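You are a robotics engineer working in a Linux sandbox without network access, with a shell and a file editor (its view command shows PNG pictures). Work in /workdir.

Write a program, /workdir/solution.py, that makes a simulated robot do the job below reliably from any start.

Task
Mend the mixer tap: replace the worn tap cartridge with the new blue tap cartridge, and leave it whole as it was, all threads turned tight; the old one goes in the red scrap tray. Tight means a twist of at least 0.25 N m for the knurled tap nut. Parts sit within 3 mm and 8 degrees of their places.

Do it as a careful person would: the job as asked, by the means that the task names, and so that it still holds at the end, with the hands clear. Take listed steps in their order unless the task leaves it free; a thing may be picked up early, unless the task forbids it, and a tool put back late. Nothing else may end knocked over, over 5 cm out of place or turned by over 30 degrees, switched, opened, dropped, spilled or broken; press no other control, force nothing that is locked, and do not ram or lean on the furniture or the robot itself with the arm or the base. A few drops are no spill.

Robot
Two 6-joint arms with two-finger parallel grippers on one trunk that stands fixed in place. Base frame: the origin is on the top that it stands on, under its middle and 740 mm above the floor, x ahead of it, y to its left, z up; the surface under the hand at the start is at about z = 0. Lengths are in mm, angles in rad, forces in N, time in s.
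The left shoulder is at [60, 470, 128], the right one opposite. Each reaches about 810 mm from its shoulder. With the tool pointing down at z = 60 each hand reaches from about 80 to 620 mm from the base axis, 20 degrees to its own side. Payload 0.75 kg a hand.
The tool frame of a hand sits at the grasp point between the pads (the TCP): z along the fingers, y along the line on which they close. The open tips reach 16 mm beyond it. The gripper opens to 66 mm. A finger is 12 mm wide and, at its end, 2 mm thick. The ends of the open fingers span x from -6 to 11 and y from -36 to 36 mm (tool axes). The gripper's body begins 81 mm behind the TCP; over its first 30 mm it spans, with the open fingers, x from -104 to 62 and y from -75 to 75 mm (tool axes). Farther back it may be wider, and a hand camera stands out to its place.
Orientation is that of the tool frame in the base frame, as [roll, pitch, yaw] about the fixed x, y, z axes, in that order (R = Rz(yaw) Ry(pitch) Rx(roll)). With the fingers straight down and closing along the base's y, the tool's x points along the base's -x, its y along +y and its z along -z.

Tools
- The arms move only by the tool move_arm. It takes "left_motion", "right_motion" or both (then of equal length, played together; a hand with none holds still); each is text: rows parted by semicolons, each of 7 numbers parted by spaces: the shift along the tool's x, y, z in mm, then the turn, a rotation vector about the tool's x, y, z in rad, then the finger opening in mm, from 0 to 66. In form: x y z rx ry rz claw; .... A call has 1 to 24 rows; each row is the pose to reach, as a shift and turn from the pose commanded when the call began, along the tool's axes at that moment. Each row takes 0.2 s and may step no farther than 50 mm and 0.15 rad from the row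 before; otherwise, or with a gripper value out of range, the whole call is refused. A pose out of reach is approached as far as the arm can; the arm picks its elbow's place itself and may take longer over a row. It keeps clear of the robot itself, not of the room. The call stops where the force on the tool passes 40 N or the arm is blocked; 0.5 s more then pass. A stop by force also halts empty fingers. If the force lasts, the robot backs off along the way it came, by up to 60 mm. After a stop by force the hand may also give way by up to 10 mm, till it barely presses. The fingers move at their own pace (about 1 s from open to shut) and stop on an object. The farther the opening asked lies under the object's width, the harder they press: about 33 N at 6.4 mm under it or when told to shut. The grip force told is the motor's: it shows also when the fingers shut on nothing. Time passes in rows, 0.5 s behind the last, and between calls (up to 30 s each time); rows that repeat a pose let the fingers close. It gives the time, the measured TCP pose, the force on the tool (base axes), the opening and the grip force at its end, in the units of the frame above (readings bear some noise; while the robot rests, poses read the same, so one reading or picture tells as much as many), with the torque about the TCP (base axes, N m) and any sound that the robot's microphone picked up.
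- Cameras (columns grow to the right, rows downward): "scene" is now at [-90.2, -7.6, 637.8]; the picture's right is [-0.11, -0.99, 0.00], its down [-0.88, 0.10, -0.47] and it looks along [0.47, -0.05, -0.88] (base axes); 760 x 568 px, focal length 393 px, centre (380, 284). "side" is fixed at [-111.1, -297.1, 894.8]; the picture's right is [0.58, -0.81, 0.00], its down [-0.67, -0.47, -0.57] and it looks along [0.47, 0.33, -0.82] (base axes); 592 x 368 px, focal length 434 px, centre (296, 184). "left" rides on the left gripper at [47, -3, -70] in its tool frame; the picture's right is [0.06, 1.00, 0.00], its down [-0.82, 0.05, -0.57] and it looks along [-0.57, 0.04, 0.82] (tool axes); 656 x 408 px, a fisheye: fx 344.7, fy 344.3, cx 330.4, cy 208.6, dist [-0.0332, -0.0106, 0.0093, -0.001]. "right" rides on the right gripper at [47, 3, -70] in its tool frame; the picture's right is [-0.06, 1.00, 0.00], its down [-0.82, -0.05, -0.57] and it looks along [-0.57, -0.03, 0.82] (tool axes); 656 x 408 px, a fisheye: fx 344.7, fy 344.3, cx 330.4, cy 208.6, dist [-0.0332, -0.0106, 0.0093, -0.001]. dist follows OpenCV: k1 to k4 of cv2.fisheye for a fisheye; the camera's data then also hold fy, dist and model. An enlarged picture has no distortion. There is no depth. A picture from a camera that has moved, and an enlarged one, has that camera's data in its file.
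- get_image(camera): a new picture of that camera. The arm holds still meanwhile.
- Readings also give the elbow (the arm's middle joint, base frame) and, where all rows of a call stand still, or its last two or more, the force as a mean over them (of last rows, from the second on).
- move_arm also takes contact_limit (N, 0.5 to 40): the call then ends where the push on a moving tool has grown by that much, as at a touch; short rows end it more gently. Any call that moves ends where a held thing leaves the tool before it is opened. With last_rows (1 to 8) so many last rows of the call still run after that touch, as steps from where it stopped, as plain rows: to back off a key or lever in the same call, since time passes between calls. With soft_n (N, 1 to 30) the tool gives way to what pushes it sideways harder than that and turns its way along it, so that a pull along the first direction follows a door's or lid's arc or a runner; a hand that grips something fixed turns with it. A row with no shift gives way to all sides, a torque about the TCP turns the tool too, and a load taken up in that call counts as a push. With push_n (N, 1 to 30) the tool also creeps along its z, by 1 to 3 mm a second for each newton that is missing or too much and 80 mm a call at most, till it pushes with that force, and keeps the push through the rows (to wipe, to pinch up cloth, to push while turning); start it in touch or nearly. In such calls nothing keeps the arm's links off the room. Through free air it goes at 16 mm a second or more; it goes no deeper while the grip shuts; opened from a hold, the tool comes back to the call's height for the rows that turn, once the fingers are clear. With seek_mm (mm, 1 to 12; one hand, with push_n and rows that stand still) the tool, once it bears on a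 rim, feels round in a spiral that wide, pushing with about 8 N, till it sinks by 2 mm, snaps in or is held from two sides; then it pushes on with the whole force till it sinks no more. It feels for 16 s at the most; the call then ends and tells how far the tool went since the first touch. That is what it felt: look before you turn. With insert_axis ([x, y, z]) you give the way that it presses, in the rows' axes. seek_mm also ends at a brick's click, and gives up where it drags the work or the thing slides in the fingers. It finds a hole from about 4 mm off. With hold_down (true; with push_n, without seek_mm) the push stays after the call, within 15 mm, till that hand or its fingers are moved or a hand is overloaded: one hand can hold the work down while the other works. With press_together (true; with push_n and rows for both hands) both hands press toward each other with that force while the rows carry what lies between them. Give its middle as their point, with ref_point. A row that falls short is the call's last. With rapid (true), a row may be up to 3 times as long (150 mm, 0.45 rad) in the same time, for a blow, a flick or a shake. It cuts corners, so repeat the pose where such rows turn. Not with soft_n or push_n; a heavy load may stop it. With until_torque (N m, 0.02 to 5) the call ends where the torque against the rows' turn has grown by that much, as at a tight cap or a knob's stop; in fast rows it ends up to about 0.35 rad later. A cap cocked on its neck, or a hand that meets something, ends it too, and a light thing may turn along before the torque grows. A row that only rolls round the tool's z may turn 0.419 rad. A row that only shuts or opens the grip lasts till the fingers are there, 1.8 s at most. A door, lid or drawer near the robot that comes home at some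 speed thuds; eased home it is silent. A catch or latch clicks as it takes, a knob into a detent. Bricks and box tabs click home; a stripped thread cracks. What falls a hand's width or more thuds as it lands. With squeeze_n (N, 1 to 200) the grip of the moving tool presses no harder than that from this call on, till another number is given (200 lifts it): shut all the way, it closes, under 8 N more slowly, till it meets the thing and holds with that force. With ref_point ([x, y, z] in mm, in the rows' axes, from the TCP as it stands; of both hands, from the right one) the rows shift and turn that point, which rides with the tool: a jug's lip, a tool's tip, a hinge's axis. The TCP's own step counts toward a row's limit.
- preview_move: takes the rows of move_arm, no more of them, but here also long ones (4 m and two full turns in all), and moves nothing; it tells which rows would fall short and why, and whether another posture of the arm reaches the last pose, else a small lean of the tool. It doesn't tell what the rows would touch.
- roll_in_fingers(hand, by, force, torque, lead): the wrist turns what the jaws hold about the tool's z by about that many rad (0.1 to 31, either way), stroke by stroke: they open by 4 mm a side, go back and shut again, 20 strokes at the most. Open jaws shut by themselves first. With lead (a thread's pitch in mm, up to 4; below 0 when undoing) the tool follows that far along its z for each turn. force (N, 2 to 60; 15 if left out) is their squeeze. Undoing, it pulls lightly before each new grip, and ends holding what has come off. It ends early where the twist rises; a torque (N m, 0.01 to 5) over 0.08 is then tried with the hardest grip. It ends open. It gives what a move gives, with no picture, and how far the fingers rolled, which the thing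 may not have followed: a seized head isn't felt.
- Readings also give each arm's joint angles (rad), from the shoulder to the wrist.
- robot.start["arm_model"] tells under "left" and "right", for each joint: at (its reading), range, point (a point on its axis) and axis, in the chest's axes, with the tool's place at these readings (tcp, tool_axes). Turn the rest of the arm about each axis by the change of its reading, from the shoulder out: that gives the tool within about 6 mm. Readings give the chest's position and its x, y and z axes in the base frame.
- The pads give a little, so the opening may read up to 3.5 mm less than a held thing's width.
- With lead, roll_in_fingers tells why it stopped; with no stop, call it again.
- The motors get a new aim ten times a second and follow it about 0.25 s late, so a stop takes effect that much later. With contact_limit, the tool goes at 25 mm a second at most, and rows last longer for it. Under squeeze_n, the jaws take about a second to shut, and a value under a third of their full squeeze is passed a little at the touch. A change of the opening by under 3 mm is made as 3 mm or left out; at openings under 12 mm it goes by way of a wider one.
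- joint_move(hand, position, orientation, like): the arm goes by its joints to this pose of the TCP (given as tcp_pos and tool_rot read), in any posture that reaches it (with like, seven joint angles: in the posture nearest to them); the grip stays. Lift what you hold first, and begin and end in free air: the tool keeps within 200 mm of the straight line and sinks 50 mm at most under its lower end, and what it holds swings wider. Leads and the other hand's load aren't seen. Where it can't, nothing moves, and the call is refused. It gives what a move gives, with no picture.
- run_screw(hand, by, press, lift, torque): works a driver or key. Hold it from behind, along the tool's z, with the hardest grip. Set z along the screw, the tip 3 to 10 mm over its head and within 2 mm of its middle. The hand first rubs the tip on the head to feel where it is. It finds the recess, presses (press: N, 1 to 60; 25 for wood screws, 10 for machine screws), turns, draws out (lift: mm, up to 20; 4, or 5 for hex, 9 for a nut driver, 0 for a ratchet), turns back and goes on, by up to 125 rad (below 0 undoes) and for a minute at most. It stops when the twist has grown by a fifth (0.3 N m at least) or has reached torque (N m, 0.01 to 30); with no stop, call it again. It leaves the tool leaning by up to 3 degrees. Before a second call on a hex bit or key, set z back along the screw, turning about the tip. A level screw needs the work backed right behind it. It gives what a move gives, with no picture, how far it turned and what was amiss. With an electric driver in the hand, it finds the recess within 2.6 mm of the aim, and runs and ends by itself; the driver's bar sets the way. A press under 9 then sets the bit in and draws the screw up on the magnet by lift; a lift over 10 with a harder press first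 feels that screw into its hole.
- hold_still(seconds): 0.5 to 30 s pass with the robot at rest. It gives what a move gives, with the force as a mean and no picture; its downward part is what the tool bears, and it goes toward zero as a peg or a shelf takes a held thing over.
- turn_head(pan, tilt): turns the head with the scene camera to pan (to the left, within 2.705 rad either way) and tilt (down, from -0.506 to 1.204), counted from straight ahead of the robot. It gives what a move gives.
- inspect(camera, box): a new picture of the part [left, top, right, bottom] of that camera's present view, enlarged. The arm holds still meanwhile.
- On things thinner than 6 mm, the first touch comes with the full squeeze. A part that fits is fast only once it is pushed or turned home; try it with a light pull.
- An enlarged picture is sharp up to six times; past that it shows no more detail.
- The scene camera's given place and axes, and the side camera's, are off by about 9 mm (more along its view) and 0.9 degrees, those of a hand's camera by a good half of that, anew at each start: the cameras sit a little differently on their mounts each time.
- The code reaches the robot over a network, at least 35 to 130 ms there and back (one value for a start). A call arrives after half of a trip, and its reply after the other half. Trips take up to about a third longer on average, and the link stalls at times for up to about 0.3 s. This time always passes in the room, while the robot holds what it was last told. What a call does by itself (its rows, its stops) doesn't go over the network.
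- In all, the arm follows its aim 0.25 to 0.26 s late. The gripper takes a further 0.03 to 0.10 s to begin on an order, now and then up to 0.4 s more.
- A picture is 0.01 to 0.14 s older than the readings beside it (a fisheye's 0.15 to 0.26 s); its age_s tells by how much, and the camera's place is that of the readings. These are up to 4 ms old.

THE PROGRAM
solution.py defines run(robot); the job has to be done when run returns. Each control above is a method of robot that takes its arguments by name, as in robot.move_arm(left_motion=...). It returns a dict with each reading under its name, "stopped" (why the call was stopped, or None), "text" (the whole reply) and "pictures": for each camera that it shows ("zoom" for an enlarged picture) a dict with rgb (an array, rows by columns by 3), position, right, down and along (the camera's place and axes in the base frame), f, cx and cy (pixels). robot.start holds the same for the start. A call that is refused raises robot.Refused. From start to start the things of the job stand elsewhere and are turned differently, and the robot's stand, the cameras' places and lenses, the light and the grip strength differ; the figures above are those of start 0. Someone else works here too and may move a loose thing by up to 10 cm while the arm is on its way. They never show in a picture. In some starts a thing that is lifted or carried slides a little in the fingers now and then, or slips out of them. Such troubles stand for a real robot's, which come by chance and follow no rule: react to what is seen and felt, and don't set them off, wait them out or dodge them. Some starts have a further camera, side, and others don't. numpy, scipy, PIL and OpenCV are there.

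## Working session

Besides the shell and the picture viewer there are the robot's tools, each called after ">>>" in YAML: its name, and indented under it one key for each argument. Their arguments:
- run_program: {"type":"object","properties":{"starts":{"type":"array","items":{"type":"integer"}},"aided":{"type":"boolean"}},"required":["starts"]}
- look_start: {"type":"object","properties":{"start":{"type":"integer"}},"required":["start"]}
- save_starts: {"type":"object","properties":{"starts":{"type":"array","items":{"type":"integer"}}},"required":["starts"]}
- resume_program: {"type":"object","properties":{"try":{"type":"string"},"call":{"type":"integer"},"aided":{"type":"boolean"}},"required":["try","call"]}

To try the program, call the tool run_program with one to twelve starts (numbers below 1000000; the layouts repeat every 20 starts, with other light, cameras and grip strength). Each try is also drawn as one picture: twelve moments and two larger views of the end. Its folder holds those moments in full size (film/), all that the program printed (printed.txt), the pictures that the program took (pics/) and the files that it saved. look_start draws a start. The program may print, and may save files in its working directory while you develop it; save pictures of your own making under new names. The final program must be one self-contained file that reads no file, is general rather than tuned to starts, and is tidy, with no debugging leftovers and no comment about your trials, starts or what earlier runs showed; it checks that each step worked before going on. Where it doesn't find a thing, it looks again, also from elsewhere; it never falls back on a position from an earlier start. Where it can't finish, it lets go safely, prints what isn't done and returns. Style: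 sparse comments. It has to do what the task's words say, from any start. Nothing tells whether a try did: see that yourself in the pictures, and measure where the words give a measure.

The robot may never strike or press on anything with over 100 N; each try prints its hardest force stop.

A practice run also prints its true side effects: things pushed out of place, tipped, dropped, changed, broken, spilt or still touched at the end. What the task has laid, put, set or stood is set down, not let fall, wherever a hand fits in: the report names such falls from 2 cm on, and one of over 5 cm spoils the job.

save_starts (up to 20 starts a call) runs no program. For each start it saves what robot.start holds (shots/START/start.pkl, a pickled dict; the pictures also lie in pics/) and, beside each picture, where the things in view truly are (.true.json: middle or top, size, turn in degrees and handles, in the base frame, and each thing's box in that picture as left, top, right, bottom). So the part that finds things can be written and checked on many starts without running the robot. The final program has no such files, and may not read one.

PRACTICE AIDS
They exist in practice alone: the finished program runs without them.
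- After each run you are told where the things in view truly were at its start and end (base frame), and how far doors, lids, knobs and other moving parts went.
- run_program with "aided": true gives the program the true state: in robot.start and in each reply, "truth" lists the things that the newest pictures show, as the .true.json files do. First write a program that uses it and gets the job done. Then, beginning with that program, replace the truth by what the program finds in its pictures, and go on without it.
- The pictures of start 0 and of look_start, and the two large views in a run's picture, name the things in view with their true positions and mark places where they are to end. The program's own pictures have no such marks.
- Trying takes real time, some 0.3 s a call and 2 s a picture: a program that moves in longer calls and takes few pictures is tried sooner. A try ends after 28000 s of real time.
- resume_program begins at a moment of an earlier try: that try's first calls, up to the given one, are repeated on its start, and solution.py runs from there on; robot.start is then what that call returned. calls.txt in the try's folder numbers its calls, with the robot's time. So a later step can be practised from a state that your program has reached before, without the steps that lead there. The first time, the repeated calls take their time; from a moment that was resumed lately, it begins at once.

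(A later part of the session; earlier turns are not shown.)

```bash
cd /workdir && cat src/g_job.py
```

```text
# ---------------------------------------------------------------- the job

WIDE = [110, 0, 550, 240]
IN_HAND, SIDEWAYS = (20, 0.5, 20, 0.008, 0.2, 0.02), (21, 21, 0, 0, 0, 0)
HEAD_POSES = ((-0.25, 1.1), (0.35, 1.1), (-0.8, 1.1))
TRAY, TRAY_FLOOR, LEAFLET = np.array([65.0, 75.0, 25.0]), 4.0, 265.0
LEDGE, HOOKED = 87.0, shift(-16, 0, 177) @ pitch(-np.pi / 2)
POST = np.array([[[-60, -35, 0], [30, 35, 600]], [[-48, -48, 0], [48, 48, 20]]])
FOOT = np.array([[[-150, -100, 0], [100, 100, 18]], [[-65, -65, 0], [65, 65, 170]]])
Way = collections.namedtuple("Way", "arm spot grasp opening side")


class Job:
    def __init__(self, robot):
        self.robot, self.mishaps = robot, (Trouble, robot.Refused, ValueError)
        self.arms = self.right, self.left = Arm(robot, "right"), Arm(robot, "left")
        self.parts = self.worn, self.nut, _, _, self.lever, self.new = parts()
        self.stack = list(self.parts[:-1])
        self.tap = self.tray = self.bare = self.leaflet = self.hold = self.perch = None
        self.head = np.eye(4)
        self.before, self.misses = [], []

    @property
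    def top(self):
        return max([128] + [part.seat + part.shape.height for part in self.stack])

    def level(self, p):
        within = lambda X, size: (abs(apply(inv(X), p)[:2]) < size[:2]).all()
        return LEDGE if p[2] > LEDGE else BOARD[2] * within(self.tap, BOARD) + TRAY_FLOOR * within(self.tray, TRAY)

    # ------------------------------------------------------------ looking with the head

    def scene(self, point=None, half=0):
        if point is None:
            view = self.overview = View(self.robot.get_image(camera="scene")["pictures"]["scene"])
            self.lens = view.T
            view.T = view.T @ self.head
            return view
        whole = self.overview
        r = half * whole.f / norm(point - whole.T[:3, 3]) * np.array([1.34, 1])
        c = np.clip(whole.project(point), r, np.array([whole.w, whole.h]) - r)
        view = View(self.robot.inspect(camera="scene", box=[int(a) for a in (*(c - r), *(c + r))])["pictures"]["zoom"])
        view.T = whole.T @ inv(self.lens) @ view.T
        view.fresh = sample(whole.fresh, view.within(whole))
        return view

    def head_views(self):
        for pan, tilt in HEAD_POSES:
            self.robot.turn_head(pan=pan, tilt=tilt)
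            self.robot.hold_still(seconds=0.5)
            yield self.scene()

    def look_round(self, look, name):
        for view in self.head_views():
            if (found := look(view)) is not None:
                return found
        raise Trouble(f"the {name} was not found")

    def find_tap(self, whole):
        board = guess_board(whole)
        if board is None:
            return None
        view, found = self.scene(board[:3, 3] + 60 * UP, 150), []
        for quarter in range(4):
            fit = fit_board(view, inv(board @ spin(quarter * np.pi / 2)) @ view.T, 2, False)
            if fit:
                seen = view.T @ inv(fit[0])
                found.append((seen, fit_shape(view, WHOLE_TAP, seen, seen, np.array([1, 1, 1, 0.01, 0.01, 0.02]))[1]))
        say("tap candidates", [(round(f[1], 2), show(f[0])) for f in found])
        if not found:
            return None
        seen = best(found)[0]
        tap = upright(seen[:3, 3] * [1, 1, 0], heading(seen))
        self.head = inv(self.lens) @ tap @ inv(seen) @ self.lens
        return tap

    def align(self):
        """A hand finds the tap's place better than the head does, so the head's view is shifted to agree."""
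        arm = self.right
        for x, y in ((-15, 0), (-55, 0), (-15, -45), (-15, 45)):
            arm.glide(*arm.line(self.tap @ downward([x, y, 285])), rest=1)
            view = arm.picture(WIDE)
            if fit := fit_board(view, inv(self.tap) @ view.T, 13, True):
                error = pose(p=gap(self.tap @ fit[0], view.T)[:3] * [0.75, 0.75, 0])
                self.tap, self.head = error @ self.tap, inv(self.lens) @ error @ self.lens @ self.head
                say("   aligned", error[:3, 3], x, y, show(self.tap))
                arm.learn(self.tap @ fit[0], fit[1])
                return arm.glide(*arm.line(self.lookout(arm)), rest=1)
        raise Trouble("the hand camera does not show the tap's board")

    def find_tray(self, whole):
        for place in blobs(whole, whole.mask("red"), 10, 9000, 40000):
            return upright(place * [1, 1, 0], heading(self.tap))
        return None

    # ------------------------------------------------------------ finding a loose part

    def suspects(self, view, part, before=None):
        """Where something shows that is not accounted for, nearest first to where the part last was."""
        board, tray, *others = (view.covered(apply(X, block(*zip(low - 2, high + 2, (2, 2, 2)))))
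                                for X, low, high in self.boxes(part))
        plain = view.mask("mat") + board * view.mask("wood") + tray * view.mask("red") > 0
        fresh = (~plain if before is None else changes(view, before)) & ~np.any(others, 0)
        own = view.mask("brass" if part.colour in ("warm", "wood") else part.colour) > 0
        margin = 7 if view is self.overview else 25
        view.fresh = cv2.dilate(cleaned(fresh, 2), np.ones((margin, margin))).astype(np.float32)
        places = []
        for mask in (own & fresh & ~plain, fresh):
            for place in blobs(view, cleaned(mask, 3), 20, 120, 7500):
                on_robot = norm(place) < 90 or any(norm((place - arm.shoulder)[:2]) < 150 for arm in self.arms)
                likely = before is not None or place[0] > 0 and not on_robot and look_up(self.leaflet, place) > 0
                if likely and norm(place - self.tap[:3, 3]) < 600 and all(norm(place - p) > 20 for p in places):
                    places.append(place)
        return sorted(places, key=lambda p: norm(p - part.last))[:5]

    def examine(self, view, part, place, rests, tilt):
        """The part's fits near that place, each a quality, a spot and a side. rests: the heights and slants to try."""
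        own = view.mask(part.colour) * view.fresh * view.covered(place + block((-45, 45, 2), (-45, 45, 2), (0, 0, 1)))
        found = []
        for side, shape in enumerate(part.sides):
            centre, guesses = (shape.points.min(0) + shape.points.max(0)) / 2, []
            spins, length = part.spins(side), norm(shape.points - centre, axis=1).max()
            for height, slant in rests:
                seen = pose(turn(slant), view.on_plane(view.project(place), height + centre[2]))
                for yaw in [heading(self.tap)] if spins else np.arange(0, 2 * np.pi, 7 / length):
                    guesses.append(scan(view, shape, seen @ spin(yaw) @ shift(*-centre), SIDEWAYS, 3.5))
            for guess, _ in sorted(guesses, key=lambda g: -g[1])[:4]:
                X, quality = fit_part(view, shape, part.colour, guess, (4, 4, 0, 0, 0, 0 if spins else 0.15),
                                      (20, 20, 1, tilt, tilt, 0.001 if spins else 1))
                inside = view.covered(apply(X, 1.1 * shape.points - 0.1 * centre))
                quality *= 0.6 + 0.4 * own[inside].sum() / (own.sum() + 1)
                doubt = 0.1 * sum(norm(apply(X, centre) - T[:3, 3]) < 30 for T in self.misses)
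                if guess[2, 2] > 0.999:
                    X = upright([*X[:2, 3], self.level(apply(X, centre))], heading(X))
                    doubt += 0.2 * (abs(X[2, 3] - guess[2, 3]) > 5)
                found.append((quality - min(doubt, 0.2) - 0.4 * (tilt - 0.02), X, side))
        say("search", part.name, place, tilt, " ".join(f"{max(f[0] for f in found if f[2] == k):.2f}" for k in range(len(part.sides))), show(max(found, key=lambda f: f[0])[1]), self.robot.true(part))
        return found

    def poses(self, view, part, place, tilt):
        """Fits of the part near that place: lying level, or else leaning on the board's edge."""
        levels = {self.level(place + d) for d in block((-15, 15, 2), (-15, 15, 2), (0, 0, 1))}
        found = self.examine(view, part, place, [(level, 0 * UP) for level in levels], tilt)
        p = apply(inv(self.tap), place)[:2]
        k = np.argmax(abs(p) - BOARD[:2])
        if abs(abs(p[k]) - BOARD[k]) < 35 and max(fit[0] for fit in found) < 0.58:
            edge = np.cross(UP, np.sign(p[k]) * self.tap[:3, k])
            found += self.examine(view, part, place, [(BOARD[2] / 2, angle * edge) for angle in (0.22, 0.45)], 0.15)
        return found

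    def lodged(self, view, part):
        """Fits of the part as it lies on the spout or, if it is the lever, as it hangs on the dome's rim."""
        if part is not self.lever:
            places = apply(self.tap, block((-100, -50, 3), (0, 0, 1), (100, 100, 1)))
            return [fit for place in places for fit in self.examine(view, part, place, [(LEDGE, 0 * UP)], 0.04)]
        fits = [fit_part(view, LEVER, part.colour, self.tap @ spin(yaw) @ HOOKED, (0, 4, 4, 0, 0, 0),
                         (3, 20, 20, 0.2, 0.1, 0.1)) for yaw in np.linspace(-0.6, 0.6, 13)]
        say("hooked", round(best(fits)[1], 2), show(inv(self.tap) @ best(fits)[0]), self.robot.true(part, self.tap))
        return [(quality, X @ inv(part.sides[0].frame), 0) for X, quality in fits]

    def sightings(self, part):
        for view, before in zip(self.head_views(), self.before):
            for reference in (before, None) if part is self.new else (before,):
                for place in self.suspects(view, part, reference):
                    yield self.poses(self.scene(place, 80), part, place, 0.02)
        self.travel(self.right, self.tap @ downward([-20, 0, self.top + 75]))
        view = self.sight()
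        self.park(self.right)
        yield [fit for fit in self.lodged(view, part) if fit[0] > (0.58 if part.shape is DOME else 0.43)]
        posts = (-60, -110), (-60, 90), (-190, -130), (-90, 200), (70, -240)
        for x, y in sorted(posts, key=lambda post: norm(apply(self.tap, [*post, 0]) - part.last)):
            arm, above = self.left if y > 150 else self.right, self.tap @ downward([x, y, 260])
            if arm.posture(above) is not None:
                self.travel(arm, above)
                view = arm.picture(WIDE)
                self.park(arm)
                for place in self.suspects(view, part):
                    yield self.poses(view, part, place, 0.04)

    def search(self, part):
        self.park(self.right)
        self.park(self.left)
        found = [(0.3, None, 0)]
        for count, fits in enumerate(self.sightings(part)):
            found = sorted(found + fits, key=lambda fit: -fit[0])
            if found[0][0] > max(0.45, 0.62 - 0.03 * count):
                break
        self.bare = from_above(next(self.head_views()), "mat") > 0.5
        if found[0][1] is None:
            raise Trouble(f"the {part.name} was not found")
        part.lay(*found[0][1:])

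    # ------------------------------------------------------------ looking with a hand

    def sight(self):
        """A hand picture over the tap; the board in it corrects the arm's pose."""
        arm = self.right
        view = arm.picture(WIDE)
        fit = fit_board(view, inv(self.tap) @ view.T, 3, self.lever not in self.stack + [arm.load])
        say("   sight", "jump " + str(gap(view.T, self.tap @ fit[0])[:3]) if fit else "NO BOARD")
        if fit:
            arm.learn(self.tap @ fit[0], fit[1])
            view.T = arm.T @ arm.mount
        return view

    def in_hand(self, arm, view):
        """Measures how the part sits in the fingers, for it may slide."""
        part, fits = arm.load, [(arm.T @ self.hold, 0.38)]
        for sunk, x, z, swing, doubt in ((0, 3, 3, 0.08, 0), (9, 7, 14, 0.16, 0.04), (5, 10, 18, 0.6, 0.06)):
            guess = shift(z=-sunk) @ arm.T @ self.hold
            X, quality = fit_part(view, part.shape, part.colour, guess, (x, 0, z, 0, swing, 0), IN_HAND)
            fits.append((X, quality - doubt))
            if best(fits)[1] > 0.52:
                break
        self.hold = inv(arm.T) @ best(fits)[0]
        say("   in hand", part.name, show(part.grasp @ self.hold), round(best(fits)[1], 2), "at", show(inv(self.tap) @ best(fits)[0]), self.robot.true(part, self.tap), [round(float(f[1]), 2) for f in fits[1:]])

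    def on_table(self, arm, view, part, guess, reach):
        spins = part.spins(part.side)
        tilt = 0.1 if guess[2, 2] < 0.99 else 0.012 if arm.sightings and arm.T[2, 2] < -0.93 else 0.05
        *span, yaw = reach, reach, reach / 3, 0, 0, min(0.2, reach / 60)
        if not arm.sightings:
            *span, yaw = 40, 40, 7, 0.05, 0.05, 0.01
        X, quality = fit_part(view, part.sides[part.side], part.colour, guess, (*span, 0 if spins else yaw),
                              (20, 20, 20, tilt, tilt, 0.001 if spins else 1))
        say("   on table", part.name, show(X), round(quality, 2), self.robot.true(part))
        if quality < (0.33 if part.side else 0.4):
            return None
        if not arm.sightings:
            arm.learn(guess @ inv(X) @ view.T, np.diag([0.1] * 3 + [4000] * 3))
            X, view.T = arm.T @ arm.mount @ inv(view.T) @ X, arm.T @ arm.mount
        return X

    def on_tap(self, part, leans=()):
        """Looks down on the tap for the part: its pose on or above its seat, perhaps with one of the leans, or None."""
        self.travel(self.right, self.tap @ downward([0, 0, np.clip(self.right.T[2, 3], self.top + 35, self.top + 75)]))
        view, yaw, shape = self.sight(), 0.0 if part.round else 1.0, part.shape

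        def fit(guess, reach, tilt):
            span = (reach, reach, 4, 0, 0, yaw * reach / 20)
            return fit_part(view, shape, part.colour, guess, span, (20, 20, 20, tilt, tilt, yaw + 0.001))

        X, quality = fit(self.tap @ shift(z=part.seat), 3, 0.01)
        if quality < 0.6:
            raised = [self.tap @ shift(z=part.seat + height) for height in np.arange(4, part.entry + 24, 8)]
            tilts = [pose(p=shape.middle) @ spin(a) @ pitch(lean) @ spin(-a) @ pose(p=-shape.middle)
                     for lean in leans for a in np.arange(8) * np.pi / 4]
            cocked = [scan(view, shape, T @ E, SIDEWAYS, 3.5) for T in raised for E in tilts]
            raised += [T for T, _ in sorted(cocked, key=lambda guess: -guess[1])[:6]]
            X, quality = best([(X, quality + 0.1)] + [fit(T, 7, 0.1) for T in raised])
        say("   SEATED", part.name, show(inv(self.tap @ shift(z=part.seat)) @ X), round(quality, 2), self.robot.true(part, self.tap))
        quality -= 0.1 * sum(norm(gap(X, T)[:3]) < 8 for T in self.misses)
        return X if quality > 0.53 and X[2, 3] > part.seat - 8 else None

    # ------------------------------------------------------------ room

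    def boxes(self, part):
        """What stands about, other than the part: each a pose with the low and the high corner."""
        column = np.array([28, 28, self.top])
        fixed = [(self.tap, BOARD * [-1, -1, 0], BOARD), (self.tray, TRAY * [-1, -1, 0], TRAY),
< truncated lines 261-424 >
...sides[part.side]
        part.spot, arm.claw = None, way.opening
        self.misses.append(way.spot @ way.grasp)
        if not (self.line_up(part, way) and self.grip(arm, part, inv(shape.frame) @ way.grasp)):
            self.let_go(arm, way.opening, 40)
            return False
        self.misses = []
        p = apply(inv(self.tap), way.spot[:3, 3]) * [1, 1, 0]
        away = self.tap[:3, :3] @ (p - np.clip(p, SPOUT * [1, -1, 0], SPOUT * [0, 1, 0]))
        aside = away * max(0, 45 / (norm(away) + 1) - 1)
        arm.glide(*(pose(p=lift) @ arm.T for lift in (12 * UP, aside + 14 * UP, aside + 30 * UP)), step=10, rest=1)
        self.in_hand(arm, arm.picture(WIDE))
        return True

    def set_down(self, arm, spot, side=0):
        part = arm.load
        goal = lambda height: shift(z=height) @ spot @ self.stance(part, side) @ inv(self.hold)
        self.travel(arm, goal(22))
        self.in_hand(arm, arm.picture(WIDE))
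        arm.descend(goal(6), 4)
        for _ in range(5):
            before = arm.T
            arm.press(4, 5)
            X = arm.T @ self.hold @ inv(self.stance(part, side))
            if gap(arm.T, before)[2] < 1.5 and X[2, 3] < spot[2, 3] + 6:
                break
        say("   down", show(X), self.robot.true(part))
        part.lay(upright([*X[:2, 3], spot[2, 3]], heading(X)), side)
        self.let_go(arm, gape(arm.held), 38 - np.clip(apply(self.hold, part.shape.points)[:, 2].min(), -45, 0))

    def fetch(self, arm, part):
        """Ends with the part in this arm's fingers, held the way it goes on the tap."""
        other = self.left if arm is self.right else self.right
        for attempt in range(min(10, 15 - len(self.misses))):
            if part.spot is None:
                self.search(part)
            roomy, cramped = (self.ways(part, part.spot, part.side, (arm, other), tight) for tight in (False, True))
            for way in itertools.chain(roomy, cramped):
                self.park(other if way.arm is arm else arm)
                if all(way.arm.reaches(way.spot @ way.grasp @ shift(z=-height)) for height in (0, 85)):
                    break
            else:
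                self.misses.append(part.spot)
                part.spot = None
                raise Trouble(f"the {part.name} is out of reach")
            say("   grasp", way.arm.side, show(way.grasp @ inv(part.sides[part.side].frame @ part.grasp)), part.side, way.side, way.opening)
            spun = inv(way.spot) @ part.spot
            if self.pick_up(part, way):
                if attempt < 3 and not part.side and part is not self.nut:
                    self.hold = self.hold @ spun
                tipped, askew = part.side, gap(np.eye(4), part.grasp @ self.hold)
                if way.arm is arm and not tipped and norm(askew[:3]) < 18 and norm(askew[3:]) < 0.2:
                    return
                spot = self.free_spot(part, way.side, (way.arm, way.arm if way.side else arm))
                self.set_down(way.arm, spot, way.side)
                if tipped and part.shape is CARTRIDGE:
                    part.spot = None
        raise Trouble(f"the {part.name} could not be picked up")

    # ------------------------------------------------------------ on the tap

    def take_off(self, part):
        arm, seated = self.right, self.tap @ shift(z=part.seat)
        spot = seated if self.perch is None else self.perch
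        grasps = [spot @ part.grasp @ pitch(lean) for lean in (0, 0.25, -0.25, 0.5, -0.5)]
        grasp = next((T for T in grasps if arm.posture(T @ shift(z=-60)) is not None), grasps[0])
        arm.claw = part.opening
        self.misses += [] if self.perch is None else [self.perch]
        above = grasp @ shift(z=min(-30, grasp[2, 3] - self.top - 32))
        self.travel(arm, above)
        arm.settle(above, 2.5)
        self.sight()
        arm.descend(grasp @ shift(z=-8), 1.5)
        self.sight()
        arm.descend(grasp, 1.0)
        if part is self.nut:
            self.unscrew(4 if self.perch is None else 0)
        elif not self.grip(arm, part, inv(spot) @ grasp):
            raise Lost(f"the {part.name} was not gripped")
        self.forget(part)
        self.misses = []
        free = lambda: shift(z=self.top + 14 - part.seat) @ seated @ inv(self.hold)
        arm.glide(shift(z=np.clip(gap(arm.T, free())[2], 0, 30)) @ arm.T, step=6)
        if not arm.glide(free(), step=10, rest=1):
            raise Lost(f"the {part.name} does not come off")
        self.in_hand(arm, self.sight())
        arm.glide(free(), step=8)

    def unscrew(self, least):
        """Turns the nut back under a light pull; after the least number of strokes it tries to lift it off."""
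        arm, home = self.right, self.right.q[5]
        for stroke in range(bool(least), 10):
            if stroke:
                arm.roll(2.7 - arm.q[5])
            if not self.grip(arm, self.nut, self.nut.grasp):
                raise Lost("the nut was not gripped")
            low = arm.T[2, 3]
            arm.play([arm.row(shift(z=-4))])
            if stroke and arm.roll(-2.7 - arm.q[5])["stopped"]:
                raise Lost("the nut does not turn freely")
            if stroke >= least:
                arm.glide(shift(z=16) @ arm.T, step=5)
                say("   pulled", arm.T[2, 3] - low, arm.force)
                if arm.T[2, 3] > low + 6.5 and arm.force[2] > -15:
                    arm.glide(shift(z=14) @ arm.T, step=7)
                    return arm.roll(home - arm.q[5])
                arm.glide(shift(z=-16) @ arm.T, step=8)
            arm.play([arm.row(shift(z=2.7))])
            arm.load = None
            arm.fingers(self.nut.opening)
        raise Trouble("the nut does not come off")

    def put_on(self, part):
        arm = self.right
        goal = lambda height: self.tap @ shift(z=part.seat + height) @ inv(self.hold)
        offset = lambda: inv(self.tap @ shift(z=part.seat)) @ arm.T @ self.hold
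        look = lambda: self.in_hand(arm, self.sight())
        clear = self.top + 14 - part.seat
        self.travel(arm, goal(clear + 10))
        look()
        arm.descend(goal(clear), 2)
        for attempt in range(6):
            if offset()[2, 3] > max(part.entry + 25, clear - 8):
                arm.descend(goal(clear - 11), 1.2)
            arm.descend(goal(part.entry + 7), 1)
            look()
            arm.descend(goal(part.entry + 3), 0.6)
            say("   lined up", show(offset()))
            if attempt:
                arm.sink(4)
                say("   sunk", show(offset()), arm.force)
                if offset()[2, 3] > 6.5:
                    arm.press(part.push, 6, seek_mm=3)
            arm.sink(part.push)
            say("   pressed", show(offset()), arm.force)
            if part is self.lever and not arm.snapped and offset()[2, 3] < 5:
                arm.press(part.push + 7, 6)
            arm.relax()
            look()
            if arm.snapped or offset()[2, 3] < (6.5 if part is self.nut else 3):
                break
            say("! stuck", show(offset()))
            arm.glide(goal(part.entry + 14), step=8, rest=1)
            look()
        else:
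            raise Trouble(f"the {part.name} does not go on")
        home = arm.q[5]
        fast = self.tighten() if part is self.nut else arm.snapped or part is not self.lever
        say("   fast" if fast else "! NOT FAST", part.name)
        self.stack.append(part)
        self.let_go(arm, 66, 0)
        if part is self.nut:
            arm.roll(home - arm.q[5])
        arm.glide(shift(z=self.top + 35 - goal(0)[2, 3]) @ goal(0), step=12, rest=1)
        X = self.on_tap(part)
        if not fast or X is not None and (X[2, 3] > part.seat + 3.5 or X[2, 2] < 0.992):
            raise Lost(f"the {part.name} is not home")

    def tighten(self):
        """Runs the nut down stroke by stroke, then draws it up in small steps. False if it binds early or never."""
        arm, turned, drag = self.right, 0.0, [0.05]
        for _ in range(24):
            if arm.q[5] > 2.4:
                arm.load = None
                arm.fingers(self.nut.opening)
                arm.roll(-2.7 - arm.q[5])
                slid = (self.nut.grasp @ self.hold)[2, 3]
                if slid < -4:
                    arm.glide(shift(z=slid) @ arm.T, step=6)
                if not self.grip(arm, self.nut, shift(z=slid * (slid < -4)) @ inv(self.hold)):
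                    raise Lost("the nut was not gripped")
            start = arm.q[5]
            reply = arm.roll(min(2.7, 2.55 - start), 0.25 if turned < 12 else 0.13, until_torque=0.2)
            turned += arm.q[5] - start
            say("   turned", round(turned, 2), show(inv(self.tap) @ arm.T @ pose(DOWN)), arm.torque, reply["stopped"])
            if not reply["stopped"] and arm.torque[2] < 0.3:
                drag.append(arm.torque[2])
                continue
            twists = [0.0]
            while len(twists) < 16 and arm.q[5] < 2.97 and twists[-1] < 0.45:
                arm.roll(0.03)
                twists.append(arm.torque[2] - np.median(drag))
            say("   twists", np.array(twists), np.median(drag))
            if np.sort(twists)[-2] > 0.33 or twists[-1] >= 0.45:
                return turned > 12
        return False

    # ------------------------------------------------------------ the steps

    def forget(self, part):
        self.stack = [other for other in self.stack if other is not part]
        part.spot = self.perch = None

    def take(self, arm, part):
        if part in self.stack or self.perch is not None:
            self.park(self.left)
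            self.take_off(part)
            if arm is self.right:
                return
            self.set_down(self.right, self.free_spot(part, 0, self.arms))
        self.fetch(arm, part)

    def tray_spot(self, arm):
        """A spot in the middle of the tray as the hand sees it, for the tray may have been moved."""
        for _ in range(4):
            self.travel(arm, self.tray @ shift(z=45) @ inv(self.hold))
            view = arm.picture([0, 0, 656, 300])
            depth = from_mat(view) * (from_above(view, "red", 20) > 0.5)
            away = norm(TABLE - self.tray[:3, 3], axis=-1)
            spot = np.unravel_index((np.minimum(depth, 55) - 0.2 * away).argmax(), away.shape)
            say("   tray", self.tray[:3, 3], TABLE[spot], depth[spot])
            if depth[spot] > 45 and away[spot] < 35:
                return upright(TABLE[spot] + TRAY_FLOOR * UP, heading(self.tap))
            self.park(arm)
            self.tray = self.look_round(self.find_tray, "scrap tray")
        raise Trouble("the scrap tray was not found")

    def strip(self, part):
        self.take(self.right, part)
        self.set_down(self.right, self.free_spot(part, 0, (self.right,)))

    def scrap(self, part):
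        arm = self.left
        if part.spot is None and part not in self.stack and self.perch is None:
            self.search(part)
            self.tray = self.look_round(self.find_tray, "scrap tray")
            if self.level(apply(part.spot @ part.sides[part.side].frame, part.waists[0])) == TRAY_FLOOR:
                return
        self.take(arm, part)
        self.set_down(arm, self.tray_spot(arm))
        view = arm.picture(WIDE)
        if self.on_table(arm, view, part, part.spot, 7) is None or look_up(from_mat(view), part.spot[:3, 3]) < 25:
            raise Lost(f"the {part.name} does not stand in the tray")
        self.park(arm)

    def mount(self, part):
        self.take(self.right, part)
        self.put_on(part)

    def free_hand(self, part, lost):
        """Puts down what is held, or opens the fingers and lifts them. True if the part may have stayed on the tap."""
        arm = self.left if self.left.load or self.left.T[2, 3] < 200 else self.right
        if arm.load and not lost:
            side = np.argmin([(shape.frame @ inv(self.hold))[2, 2] for shape in part.sides])
            self.set_down(arm, self.free_spot(part, side, (arm,)), side)
            self.forget(part)
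            return False
        near = norm(gap(arm.T, self.tap)[:2]) < 90 and arm.T[2, 3] > 120
        if lost:
            part.last = arm.T[:3, 3] * [1, 1, 0]
            self.forget(part)
        self.let_go(arm, 66 if near else gape(arm.held or 66), 0)
        arm.glide(shift(z=max(10, (self.top + 70 if near else 120) - arm.T[2, 3])) @ arm.T, step=12)
        return near or not lost

    def recover(self, part, trouble):
        lost = isinstance(trouble, Lost)
        say("! RECOVER", part.name, trouble, show(inv(self.tap) @ self.right.T))
        if self.free_hand(part, lost) and part.spot is None and part not in self.stack:
            self.park(self.left)
            self.perch = self.on_tap(part, () if lost else (0.25, 0.5))

    def persist(self, step, part):
        say({"strip": "TAKE OFF", "scrap": "SCRAP", "mount": "PUT ON"}[step.__name__], part.name)
        trouble = None
        for _ in range(7):
            try:
                if trouble:
                    self.recover(part, trouble)
                return step(part)
            except self.mishaps as error:
                trouble = error
                say(traceback.format_exc()) if not isinstance(error, Trouble) else 0
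        with contextlib.suppress(*self.mishaps):
            self.free_hand(part, isinstance(trouble, Lost))
        raise trouble

    def prepare(self):
        for arm in (self.left, self.right):
            for opening, yaw in itertools.product((66, 54), (0, 0.6, -0.6, 1.2)):
                arm.claw = opening
                arm.glide(*arm.line(self.lookout(arm) @ spin(yaw)), rest=1)
                if arm.calibrate():
                    break
            else:
                raise Trouble(f"the {arm.side} camera does not show the fingers")
        self.tap = self.look_round(self.find_tap, "tap")
        self.align()
        self.tray = self.look_round(self.find_tray, "scrap tray")
        self.before = list(self.head_views())
        self.leaflet = np.min([from_leaflet(view) for view in self.before], 0)
        for part in self.parts:
            part.last = self.tap[:3, 3]
        self.search(self.new)

    def mend(self):
        steps = [(f"take off the {part.name}", self.strip, part) for part in self.stack[:0:-1]]
        steps += [("put the worn cartridge in the tray", self.scrap, self.worn)]
        steps += [(f"fit the {part.name}", self.mount, part) for part in (self.new, *self.stack[1:])]
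        try:
            self.prepare()
            while steps:
                self.persist(*steps[0][1:])
                del steps[0]
            print("The tap is mended and the worn cartridge is in the tray.")
        except self.mishaps as trouble:
            print(f"Stopped: {trouble}. Not done:", "; ".join(step[0] for step in steps))
        for arm in self.arms:
            with contextlib.suppress(*self.mishaps):
                if self.before:
                    self.park(arm)


def run(robot):
    Job(robot).mend()
```

```bash
cd /workdir && sed -n 255,430p src/g_job.py
```

```text
    # ------------------------------------------------------------ room

    def boxes(self, part):
        """What stands about, other than the part: each a pose with the low and the high corner."""
        column = np.array([28, 28, self.top])
        fixed = [(self.tap, BOARD * [-1, -1, 0], BOARD), (self.tray, TRAY * [-1, -1, 0], TRAY),
                 (self.tap, column * [-1, -1, 0], column), (self.tap, SPOUT * [1, -1, 0.7], SPOUT * [0, 1, 1])]
        loose = [(p.spot, p.sides[p.side].points) for p in self.parts if p.spot is not None and p is not part]
        loose += [(self.tap @ shift(z=self.lever.seat), LEVER.points)] * (self.lever in self.stack)
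        return fixed + [(X, points.min(0), points.max(0)) for X, points in loose]

    def obstacles(self, part, slim=False):
        things = [piece for box in self.boxes(part) for piece in (rounded(*box) if slim else [box])]
        feet = [(pose(p=arm.shoulder * [1, 1, 0]), *box) for arm in self.arms for box in FOOT]
        return things + feet + [(np.eye(4), *box) for box in POST]

    def room(self, T, opening, part, slim=False):
        """How far the hand at T keeps from everything but the part and what is under the fingers."""
        points = apply(T, hand_points(opening, slim))
        if points[:, 2].min() < -1 or not from_box(points + UP, self.tap, -BOARD, BOARD).all():
            return 0.0
        points[:, 2] += 8 * (points[:, 2] < 30)
        gaps = [from_box(points, *box).min() for box in self.obstacles(part, slim)]
        return min(look_up(self.leaflet, points).min(), *gaps)

    def stance(self, part, side):
        """The held part's pose on a spot from which it comes to rest on that side, without the hand leaning too far."""
        rest = part.sides[side].frame
        fingers = (rest @ inv(self.hold))[:3, 2]
        for lean in (0.78, 0.65, 0.5, 0.35):
            excess = max(0, np.arccos(-fingers[2].clip(-1, 1)) - lean)
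            frame = part.shape.resting(pose(turn(excess * unit(np.cross(UP, fingers) + 1e-9))) @ rest).frame
            if apply(frame @ inv(self.hold), hand_points(66))[:, 2].min() > -2:
                break
        return frame

    def spot_costs(self, part, arms):
        view = self.scene()
        things = sum(from_above(view, colour) for colour in ("blue", "red", "warm")) > 0.5
        free = (self.bare & ~things) | (from_above(view, "mat") > 0.5)
        room = distance(cv2.medianBlur(free.astype(np.uint8), 3))
        for X, low, high in self.obstacles(part):
            room = np.minimum(room, from_box(TABLE, X, low - 200 * UP, high + 200 * UP))
        away, tail = norm(TABLE - self.tap[:3, 3], axis=-1), room
        if part is self.lever:
            tail = np.min([sample(room, cell(TABLE - x * self.tap[:3, 0])) + x / 4 for x in (0, 35, 70)], 0)
        short = lambda value, least: np.maximum(0, least - value)
        cost = 0.6 * away + 1.2 * short(away, 170) + 2 * short(tail, 65) + 20 * short(tail, 42)
        cost += short(self.leaflet, 145) + 20 * short(self.leaflet, 110)
        cost += short(TABLE[..., 0], 100) + 20 * short(norm(TABLE, axis=-1), 140)
        for arm in arms:
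            reach = norm((TABLE - arm.shoulder)[..., :2], axis=-1)
            cost += 2 * short(-reach, -420) + 20 * short(-reach, -540) + short(reach, 270) + 20 * short(reach, 220)
        return room, cost

    def free_spot(self, part, side, arms):
        """Where the held part can rest on that side with room for the hand, now and when it is taken up again."""
        room, cost = self.spot_costs(part, arms)
        grasp, tight = self.stance(part, side) @ inv(self.hold), []
        raised = shift(z=max(4, -apply(grasp, hand_points(66))[:, 2].min()))
        turns = (0, 1, -1, 2, -2, 3, -3, 4) if side or grasp[2, 2] > -0.8 else (0,)
        for index, eighths in itertools.product(np.argsort(cost, axis=None)[:4000:8], turns):
            X = upright(TABLE.reshape(-1, 3)[index], heading(self.tap) + eighths * np.pi / 4)
            if look_up(room, apply(X, part.sides[side].points)).min() <= 12:
                continue
            margin = min(14, self.room(raised @ X @ grasp, 66 if side else part.opening, part))
            if margin > 2 and all(arms[0].posture(shift(z=z) @ X @ grasp) is not None for z in (0, 70)):
                if margin == 14 and any(way.side == part.after[side] for way in self.ways(part, X, side, arms[-1:])):
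                    say("   spot", show(X), cost.flat[index])
                    return X
                tight.append((X, margin))
        if not tight:
            raise Trouble(f"there is no room for the {part.name}")
        say("! tight spot", show(best(tight)[0]), best(tight)[1])
        return best(tight)[0]

    # ------------------------------------------------------------ moving

    def travel(self, arm, goal):
        points = np.vstack([hand_points(arm.claw)] + ([apply(self.hold, arm.load.shape.points)] if arm.load else []))
        for margin in (0, 40):
            path = arm.line(goal)
            for T in path:
                P = apply(T, points)
                floor = LEAFLET + 24 - 8 * np.maximum(0, look_up(self.leaflet, P) - 15)
                floor = np.maximum(floor, 46 if arm.load else 105)
                for X, low, high in self.boxes(arm.load):
                    aside = from_box(P, X, low - 999 * UP, high + 999 * UP)
                    floor = np.maximum(floor, X[2, 3] + high[2] + 24 - 2 * np.maximum(0, aside - 30))
                wrist = apply(T, [0, 0, -200]) - arm.shoulder
                highest = np.sqrt(max(0, 585 ** 2 - wrist[:2] @ wrist[:2])) - wrist[2]
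                T[2, 3] += min(max(0, (floor + margin - P[:, 2]).max()), highest)
            if arm.glide(*(arm.eased(path) if len(path) > 2 else []), goal, rest=1) or norm(gap(arm.T, goal)[:3]) < 12:
                return
            say("! travel", arm.reply["text"][-200:])
            done = np.argmin([norm(gap(arm.T, T) * [1, 1, 1, 80, 80, 80]) for T in path])
            arm.glide(*list(arm.eased(path[:max(1, done)]))[::-1], rest=1)
        raise Trouble(f"the {arm.side} arm was stopped on its way")

    @staticmethod
    def lookout(arm):
        return downward([280, np.sign(arm.shoulder[1]) * 410, 300])

    def park(self, arm):
        if norm(gap(arm.T, self.lookout(arm))[:3]) > 100:
            self.travel(arm, self.lookout(arm))

    def grip(self, arm, part, grasp):
        """Asks the fingers no farther shut than their full force needs."""
        width = part.width(grasp)
        for _ in range(2):
            if not arm.fingers(width - 10 if width > 22 else 0, 1)["stopped"]:
                break
        self.hold, arm.held = inv(grasp), arm.width
        arm.load = part if max(2.5, width - 5) < arm.width < width + 6.5 else None
        return arm.load is not None

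    @staticmethod
    def let_go(arm, opening, lift):
        before, arm.load = arm.T, None
        arm.fingers(opening, 1)
        arm.glide(before @ shift(z=-lift), step=12, rest=1)

    # ------------------------------------------------------------ on the table

    def ways(self, part, spot, side, arms, cramped=False):
        """The ways to pick the part up that leave room for the hand and suit the joints, the best first."""
        options, turns = [], np.arange(-5, 7) * np.pi / 6 if part.spins(side) else [0]
        offsets = [(0, 0, 0)] + [(-4, 0, 0), (4, 0, 0)] * cramped
        for (cost, grasp, after), offset in itertools.product(part.grasps(side, cramped), offsets):
            grasp = grasp @ shift(*offset)
            width = part.width(inv(part.sides[side].frame) @ grasp)
            for angle, opening in itertools.product(turns, {gape(width), min(66, width + 10)}):
                X = spot @ spin(angle)
                room = self.room(X @ grasp, opening, part, cramped)
                if room > 1:
                    tried = sum(norm(gap(X @ grasp, other) * [1, 1, 1, 60, 60, 60]) < 25 for other in self.misses)
                    tight = 3 * max(0, 7 - room) + (width - opening) / 8
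                    total = cost + norm(offset) + abs(angle) / 2 + 15 * tried + tight
                    options += [(total + 8 * i, Way(arm, X, grasp, opening, after)) for i, arm in enumerate(arms)]
        for _, way in sorted(options, key=lambda option: option[0]):
            if all(way.arm.posture(way.spot @ way.grasp @ shift(z=-height)) is not None for height in (0, 85)):
                yield way

    def line_up(self, part, way):
        """Brings the fingers round the part, looking three times on the way. False if it is not as expected."""
        arm, X, grasp = way.arm, way.spot, way.grasp
        clear = np.clip(apply(inv(grasp), part.sides[part.side].points)[:, 2].min(), -45, 0) - 16
        for height, reach in ((clear - 40, 24), (clear - 6, 7), (0, 3)):
            goal = X @ grasp @ shift(z=height)
            keyed = reach > 10 and part is self.new and not part.side and grasp[2, 2] < -0.99
            if keyed:
                goal = goal @ shift(x=-20) @ pitch(0.35)
            if reach > 10:
                self.travel(arm, goal)
                arm.settle(goal, 4, 2)
            elif not arm.descend(goal, 2 if height else 1):
                return False
            view = arm.picture(WIDE)
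            seen = self.on_table(arm, view, part, X, reach)
            if seen is None and (reach > 10 or not part.side and grasp[2, 2] < -0.95):
                return False
            X = X if seen is None else seen
            if keyed and (angle := lug_angle(view, X)):
                part.lay(upright([*X[:2, 3], way.spot[2, 3]], heading(X) + angle), 0)
                return False
        return arm.descend(X @ grasp, 1)

    def pick_up(self, part, way):
        arm, shape = way.arm, part.sides[part.side]
        part.spot, arm.claw = None, way.opening
        self.misses.append(way.spot @ way.grasp)
        if not (self.line_up(part, way) and self.grip(arm, part, inv(shape.frame) @ way.grasp)):
            self.let_go(arm, way.opening, 40)
            return False
        self.misses = []
```

```bash
cd /workdir && cat src/c_arm.py; cat src/e_parts.py
```

```text
# ---------------------------------------------------------------- the arm

class Arm:
    """One arm. T is its tool's true pose: the reading, corrected by what its camera has seen."""

    JOINTS = [0, 1, 3, 4, 5, 6]

    def __init__(self, robot, side):
        self.robot, self.side = robot, side
        model = robot.start["arm_model"][side]
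        chest = pose(np.array(robot.start["chest axes"], float).T, robot.start["chest position"])
        self.points = apply(chest, model["point"])[self.JOINTS]
        self.directions = unit(np.array(model["axis"], float)[self.JOINTS]) @ chest[:3, :3].T
        self.zero, self.limits = np.array(model["at"])[self.JOINTS], np.array(model["range"])[self.JOINTS]
        self.shoulder = self.points[1]
        self.mount = self.load = self.held = None
        self.sightings, self.snapped = [], False
        self.errors = np.zeros(10)
        self.note(robot.start)
        self.claw = min(66.0, round(self.width))

    def note(self, reply):
        get = lambda name: reply[f"{self.side}_{name}"]
        self.reply = reply
        read = pose(Rotation.from_euler("xyz", get("tool_rot")).as_matrix(), get("tcp_pos"))
        self.q = np.array(get("joint angles"), float)[self.JOINTS]
        self.force, self.torque = np.array(get("wrist_force")), np.array(get("wrist_torque"))
        self.width = get("grip_width")
        if heard := re.search(r"heard: .*(snap|pop)", reply["text"]):
            self.snapped = heard[1] == "snap"
        self.read, self.tool = read, inv(self.chain(self.q)[-1]) @ read
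        self.T = self.true(self.q, self.tool, self.errors)
        return reply

    def chain(self, q):
        T, out = np.eye(4), []
        for R, point in zip(turn(self.directions * (q - self.zero)[:, None]), self.points):
            T = T @ pose(R, point - R @ point)
            out.append(T)
        return np.array(out)

    def true(self, q, tool, errors):
        return upright(errors[6:9], errors[9]) @ self.chain(q + errors[:6])[-1] @ tool

    def joints(self, T, q):
        """The joint readings, found from q on, at which the tool is truly at T; None if out of reach."""
        T, q = inv(upright(self.errors[6:9], self.errors[9])) @ T, q + self.errors[:6]
        for _ in range(25):
            links = self.chain(q)
            d = gap(links[-1] @ self.tool, T)
            if norm(d * [1, 1, 1, 100, 100, 100]) < 0.02:
                return q - self.errors[:6]
            axes = np.einsum("kij,kj->ki", links[:, :3, :3], self.directions)
            points = np.einsum("kij,kj->ki", links[:, :3, :3], self.points) + links[:, :3, 3]
            step = np.linalg.lstsq(np.c_[np.cross(axes, T[:3, 3] - d[:3] - points), axes].T, d, rcond=None)[0]
            q = q + step / max(1, abs(step).max() / 0.4)
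        return None

    def posture(self, T):
        """The joint readings for the tool at T with the elbow up and the wrist unflipped; None if too near a limit."""
        x, y = T[:2, 3] - self.shoulder[:2]
        bearing = np.arctan2(y, x)
        q = self.joints(T, np.array([bearing, 0.3, 1.2, 0, 1.6, bearing - np.arctan2(-T[0, 1], T[1, 1])]))
        if q is None:
            return None
        q[5] = wrap(q[5])
        spare = np.minimum(q - self.limits[:, 0], self.limits[:, 1] - q)
        return q if q[4] > 0.25 and (spare > [0.1, 0.1, 0.25, 1.3, 0.06, 0.05]).all() else None

    def line(self, goal):
        """Poses on the straight line to the goal, turning the way round that the joints allow."""
        q = self.posture(goal)
        if q is None:
            raise Trouble(f"the {self.side} arm does not reach far enough")
        count = 2 + int(max(norm(gap(self.T, goal)[:2]) / 25, abs(q - self.q).max() / 0.3))
        turned = lambda t: self.true(self.q + t * (q - self.q), self.tool, self.errors)[:3, :3]
        return [pose(turned(t), blend(self.T, goal, t)[:3, 3]) for t in np.linspace(0, 1, count)]

    def eased(self, path):
        """The poses, tilted back where the wrist does not bend that far."""
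        q = self.q
        for T in path:
            for _ in range(20):
                q = q if (found := self.joints(T, q)) is None else found
                if found is None or q[4] < self.limits[4, 1] - 0.05:
                    break
                T = pose(turn(-0.04 * self.chain(q)[4, :3, :3] @ self.directions[4]) @ T[:3, :3], T[:3, 3])
            yield T

    def learn(self, camera, information):
        """Refits the joints' offsets to the camera poses seen so far; the newest counts most."""
        self.sightings = self.sightings[-7:] + [(self.q, self.tool, camera, np.linalg.cholesky(information).T)]
        prior = np.array([0.03] * 6 + [10, 10, 4, 0.02])
        drift = np.array([1.5] * 3 + [0.006] * 3)

        def residuals(errors):
            out = [errors / prior]
            for age, (q, tool, seen, root) in enumerate(self.sightings[::-1]):
                E = inv(seen) @ self.true(q, tool, errors) @ self.mount
                e = np.r_[E[:3, 3], rotvec(E[:3, :3])]
                out.append(e / drift / 2 if age else root @ e)
            return np.concatenate(out)

        self.errors = least_squares(residuals, self.errors, x_scale=prior, max_nfev=8).x
        self.note(self.reply)

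    def motion(self, rows):
        return {f"{self.side}_motion": "; ".join(" ".join(f"{v:.4f}" for v in row) for row in rows)}

    def play(self, rows, **options):
        reply = self.note(self.robot.move_arm(**self.motion(rows), **options))
        if self.load and self.width < max(self.claw + 2, self.held - 5):
            raise Lost(f"the {self.load.name} slipped out of the fingers")
        return reply

    def commands(self, path):
        """The poses to ask for so that the tool truly follows the path, as far as that is in reach."""
        q, out = self.q, []
        for T in path:
            q = self.joints(T, q)
            if q is None:
                break
            out.append(self.chain(q)[-1] @ self.tool)
        return out

    def row(self, E):
        return [*E[:3, 3], *rotvec(E[:3, :3]), self.claw]

    def reaches(self, T):
        """Whether the tool gets there, with a margin, without meeting the robot's own body."""
        inward = pose(p=12 * unit((self.shoulder - T[:3, 3]) * [1, 1, 0]) - 8 * UP)
        path = self.commands([shift(z=max(0, 150 - T[2, 3])) @ P for P in self.line(T)[1:]])
        path += self.commands([inward @ T])
        path = path[::-1 - len(path) // 20][::-1]
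        reply = self.robot.preview_move(**self.motion([self.row(inv(self.read) @ P) for P in path]))
        say("   preview", len(path), reply["text"][:300]) if "every row" not in reply["text"] else 0
        return not re.search(rf" {len(path)} \(row [^;]*body", reply["text"])

    def glide(self, *targets, step=30.0, rest=0, **options):
        """Through the poses in straight lines, easing in and out. False if stopped on the way."""
        corners = [self.T, *targets]
        legs = [max(norm(d[:3]) / step, norm(d[3:]) / 0.125, 1e-6) for d in map(gap, corners, corners[1:])]
        ends = np.r_[0, np.cumsum(legs)]
        ramp = [0.35, 0.7] if ends[-1] > 2.5 else []
        paces = np.array(ramp + [1.0] * int(np.ceil(ends[-1] - 2 * sum(ramp))) + ramp[::-1])
        path = []
        for s in np.cumsum(paces) / paces.sum() * ends[-1]:
            k = min(np.searchsorted(ends, s) - 1, len(legs) - 1)
            path.append(blend(corners[k], corners[k + 1], (s - ends[k]) / legs[k]))
        start, wanted, path = self.read, len(path), self.commands(path)
        whole = len(path) == wanted
        path += path[-1:] * rest
        while path:
            count = len(path) if len(path) <= 23 else 18
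            part, path = path[:count], path[count:]
            reply = self.play([self.row(inv(start) @ T) for T in part], **options)
            start = part[-1]
            if reply["stopped"] or "out of reach" in reply["text"]:
                return False
        return whole

    def roll(self, angle, pace=0.4, **options):
        """Turns the wrist alone; positive is clockwise as seen from above."""
        count = 1 + int(abs(angle) / pace)
        return self.play([[0, 0, 0, 0, 0, angle * (i + 1) / count, self.claw] for i in range(count)], **options)

    def settle(self, target, within=0.8, tries=5):
        for _ in range(tries):
            d = gap(self.T, target)
            if norm(d[:3] * [1, 1, 0.4]) < within and norm(d[3:]) < 0.012 * within:
                return True
            if not self.glide(blend(self.T, target, 1.0 if norm(d[:3]) > 6 else 0.8), step=15):
                return False
        return False

    def descend(self, target, within=0.7):
        """Down in shrinking steps, so that the joints' friction keeps its sense while the aim is corrected."""
        for left in (14, 7, 3, 1):
            if left + 1.5 < apply(inv(self.T), target[:3, 3])[2] and not self.glide(target @ shift(z=-left), step=12):
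                return False
        for _ in range(5):
            E = inv(self.T) @ target
            if norm(E[:2, 3]) < within and -3 < E[2, 3] < 2 and norm(rotvec(E[:3, :3])) < 0.015 * within:
                break
            overshoot, relief = -E[2, 3] * (-3 < E[2, 3] < 0), max(4, E[2, 3] + 1) * (self.force[2] > 10)
            if norm(self.force[:2]) > 16 or not self.glide(target @ shift(z=overshoot - relief)):
                return False
        return True

    def press(self, force, rows, **options):
        way = (inv(self.read) @ self.commands([shift(z=-5) @ self.T])[0])[:3, 3]
        return self.play([self.row(np.eye(4))] * rows, push_n=force, insert_axis=unit(way).tolist(), **options)

    def sink(self, force):
        """Presses down until the tool goes no deeper."""
        for _ in range(6):
            before = self.T
            self.press(force, 6)
            if gap(self.T, before)[2] < 1.5:
                break

    def relax(self):
        """A stop at a touch ends a sideways strain, which would fling the hand aside when it lets go."""
        if norm(self.force[:2]) > 7:
            self.play([self.row(shift(z=z)) for z in (2, 4, 6)], contact_limit=0.5)

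    def fingers(self, opening, rest=0, **options):
        self.claw = opening
        return self.play([[0] * 6 + [opening]] * (1 + rest), **options)

    def picture(self, box):
        view = View(self.robot.inspect(camera=self.side, box=box)["pictures"]["zoom"])
        if self.mount is not None:
            view.T = self.T @ self.mount
        return view

    def calibrate(self):
        view = self.picture([140, 70, 520, 290])
        self.mount = fit_mount(view, inv(self.read) @ view.T, self.width)
        return self.mount is not None


NUT = Shape([(21.5, 0), (24.9, 0), (24.9, 26.2), (23.85, 27.3), (9.9, 27.3), (9.9, 24), (21.5, 24)])
RING = Shape([(10.3, 0), (14.9, 0), (14.9, 8.9), (14.4, 9.4), (10.3, 9.4)])
DOME = Shape([(26, 0), (28, 0), (28, 58.1), (25, 61.2), (8, 61.2), (8, 59), (26, 59)])
CARTRIDGE = Shape([(0, 0), (15.5, 0), (15.5, 39), (14.5, 40), (9, 40), (9, 53.2), (8, 54.2), (0, 54.2)],
                  [(-3.9, 3.9, 54.2, 80.3), (3.9, 3.9, 54.2, 80.3), (-19.3, 3.2, 16, 34.7), (-15, 3.2, 16, 34.7)])
ROLLED_CARTRIDGE = Shape([*CARTRIDGE.profile[:-1], (4.8, 54.2), (4.8, 80.3), (0, 80.3)])
LEVER = Shape([], [(-15.5, 15.1, 0, 19.4), (15.5, 15.1, 0, 19.4), (-83.3, 11.4, 15, 19.4), (-15.5, 14.9, 14, 19.4),
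                   (-14.8, 14, 19.4, 20.5), (14.4, 14, 19.4, 20.5),
                   (-82.2, 10.3, 19.4, 20.5), (-16.2, 13.8, 19.4, 20.5)],
              [(2.5, 0, 4, 21.2), (2.5, 0, -4, 21.2)], 4.4 * np.array([(1, 1, 0), (1, -1, 0), (-1, -1, 0), (-1, 1, 0)]))
WHOLE_TAP = Shape([], [(-83.3, 11.4, 182, 187), (15.5, 15.1, 181, 187), (-124, 16, 75, 85.4), (-28, 16, 70, 85.4)])
FINGERTIPS = shift(-3.5, 0, -9)


def lug_angle(view, X):
    """By which quarter turn the pose of a cartridge that is seen from above misses its lug."""
    lug = np.array([[x, y, z] for x in (-18.5, -17.5) for y in (-2, 0, 2) for z in (18, 26, 34)])
    body = CARTRIDGE.lines[norm(CARTRIDGE.lines[:, :2], axis=1) < 15.6, :3]
    outline = cv2.convexHull(view.project(apply(X, body * [1.05, 1.05, 1])).astype(np.float32))
    scores = []
    for quarter in range(4):
        uv = view.project(apply(X @ spin(quarter * np.pi / 2), lug))
        clear = np.array([cv2.pointPolygonTest(outline, (u, v), False) < 0 for u, v in uv]) & view.shows(uv)
        scores.append((sample(view.mask("blue"), uv[None])[0, clear].sum() + 0.4) / (clear.sum() + 1))
    say("lug", np.array(scores))
    return np.argmax(scores) * np.pi / 2


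class Part:
    """seat: its height on the tap; entry: how far above that it first meets a tight place; push: what seats it;
    grip: the point by which it is held when upright; waists: the same when tipped, the best first;
    sides: the ways in which it can rest, each with the side to turn it onto next."""

    def __init__(self, name, shape, colour, seat, entry, push, grip, waists, sides):
        self.name, self.shape, self.colour = name, shape, colour
        self.seat, self.entry, self.push, self.waists = seat, entry, push, waists
        self.sides, self.after = [shape.resting(tipped) for tipped, _ in sides], [after for _, after in sides]
        self.grasp = downward(grip)
        self.opening = gape(self.width(self.grasp))
        self.round = not len(shape.bars)
        self.spot, self.side, self.last = None, 0, None

    def lay(self, X, side):
        self.spot, self.side, self.last = X, side, X[:3, 3]

    def spins(self, side):
        """Whether it looks the same however it is turned when it rests on that side."""
        return self.round and side != 1

    def width(self, grasp):
        pads = block((0, 7, 3), (-33, 33, 133), (-8, 15, 7))
        return 2 * abs(pads[self.shape.contains(apply(grasp, pads)), 1]).max(initial=0)

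    def grasps(self, side, cramped):
        """The ways to hold it as it rests: cost, the tool's pose on its spot, and the side to put it down on."""
        frame = self.sides[side].frame
        if not side:
            quarters = (0,) if self.round else (0, 2) if self.shape is LEVER else (0, 1, -1, 2)
            for lean, quarter in itertools.product((0, 0.3, -0.3, 0.55, -0.55, 0.75, -0.75), quarters):
                cost = 10 * abs(lean) + abs(quarter) + 3 * bool(lean or quarter)
                yaw = quarter * np.pi / 2
                yield cost, frame @ spin(yaw) @ self.grasp @ pitch(lean), 0
                if self.shape is LEVER:
                    yield cost + 12, frame @ downward(self.waists[1] + 9 * UP, yaw) @ pitch(lean), 0
                elif self.shape is CARTRIDGE and abs(lean) > 0.5:
                    for eighth in (0, np.pi / 4):
                        yield cost + 12, frame @ downward(32 * UP, yaw + eighth) @ pitch(lean) @ FINGERTIPS, 0
            return
        onward = frame[:3, :3] @ self.sides[self.after[side]].frame[2, :3]
        rolls = (0, 0.3, -0.3) if cramped and side == 1 and self.shape is not LEVER else (0,)
        for (rank, waist), roll in itertools.product(enumerate(self.waists), rolls):
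            above = downward(apply(frame, waist), np.arctan2(onward[1], onward[0])) @ bank(roll)
            for lean, yaw in itertools.product((0, 0.3, -0.3, 0.55, -0.55, 0.72, 0.8, -0.8), (0, np.pi)):
                grasp = above @ pitch(lean) @ spin(yaw) @ FINGERTIPS
                if lean > 0.7 and not rank:
                    yield 8 - 10 * lean + 80 * abs(roll), grasp, self.after[side]
                else:
                    yield 20 + 10 * abs(lean) + 3 * rank + 15 * abs(roll), grasp, side


def gape(width):
    return min(66, max(30, width + 16))


def parts():
    axial = lambda *heights: [z * UP for z in heights]
    two = [(np.eye(4), 0), (pitch(np.pi / 2), 0)]
    three = two + [(pitch(np.pi), 1)]
    five = [(pitch(-0.2), 0)] + three[1:] + [(bank(side * np.pi / 2) @ spin(side * 0.054), 1) for side in (-1, 1)]
    worn, new = (Part(name, CARTRIDGE, colour, 100, 28, 12, (2.5, 0, 73), axial(26, 8, 47, 68), two)
                 for name, colour in (("worn cartridge", "wood"), ("blue cartridge", "blue")))
    worn.sides[1] = new.sides[1] = ROLLED_CARTRIDGE.resting(pitch(np.pi / 2))
    nut = Part("nut", NUT, "warm", 117, 13, 6, (0.5, 0, 20), axial(14), three)
    ring = Part("ring", RING, "red", 144, 10.5, 4, (2, 0, 17), axial(5), two)
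    dome = Part("dome", DOME, "grey", 100, 44, 5, (2, 0, 48), axial(33, 12, 52), three)
    lever = Part("lever", LEVER, "grey", 167, 13.5, 18, (2, 0, 17), [(0, 0, 10), (-40, 0, 17.5), (-76, 0, 17.5)], five)
    return worn, nut, ring, dome, lever, new
```

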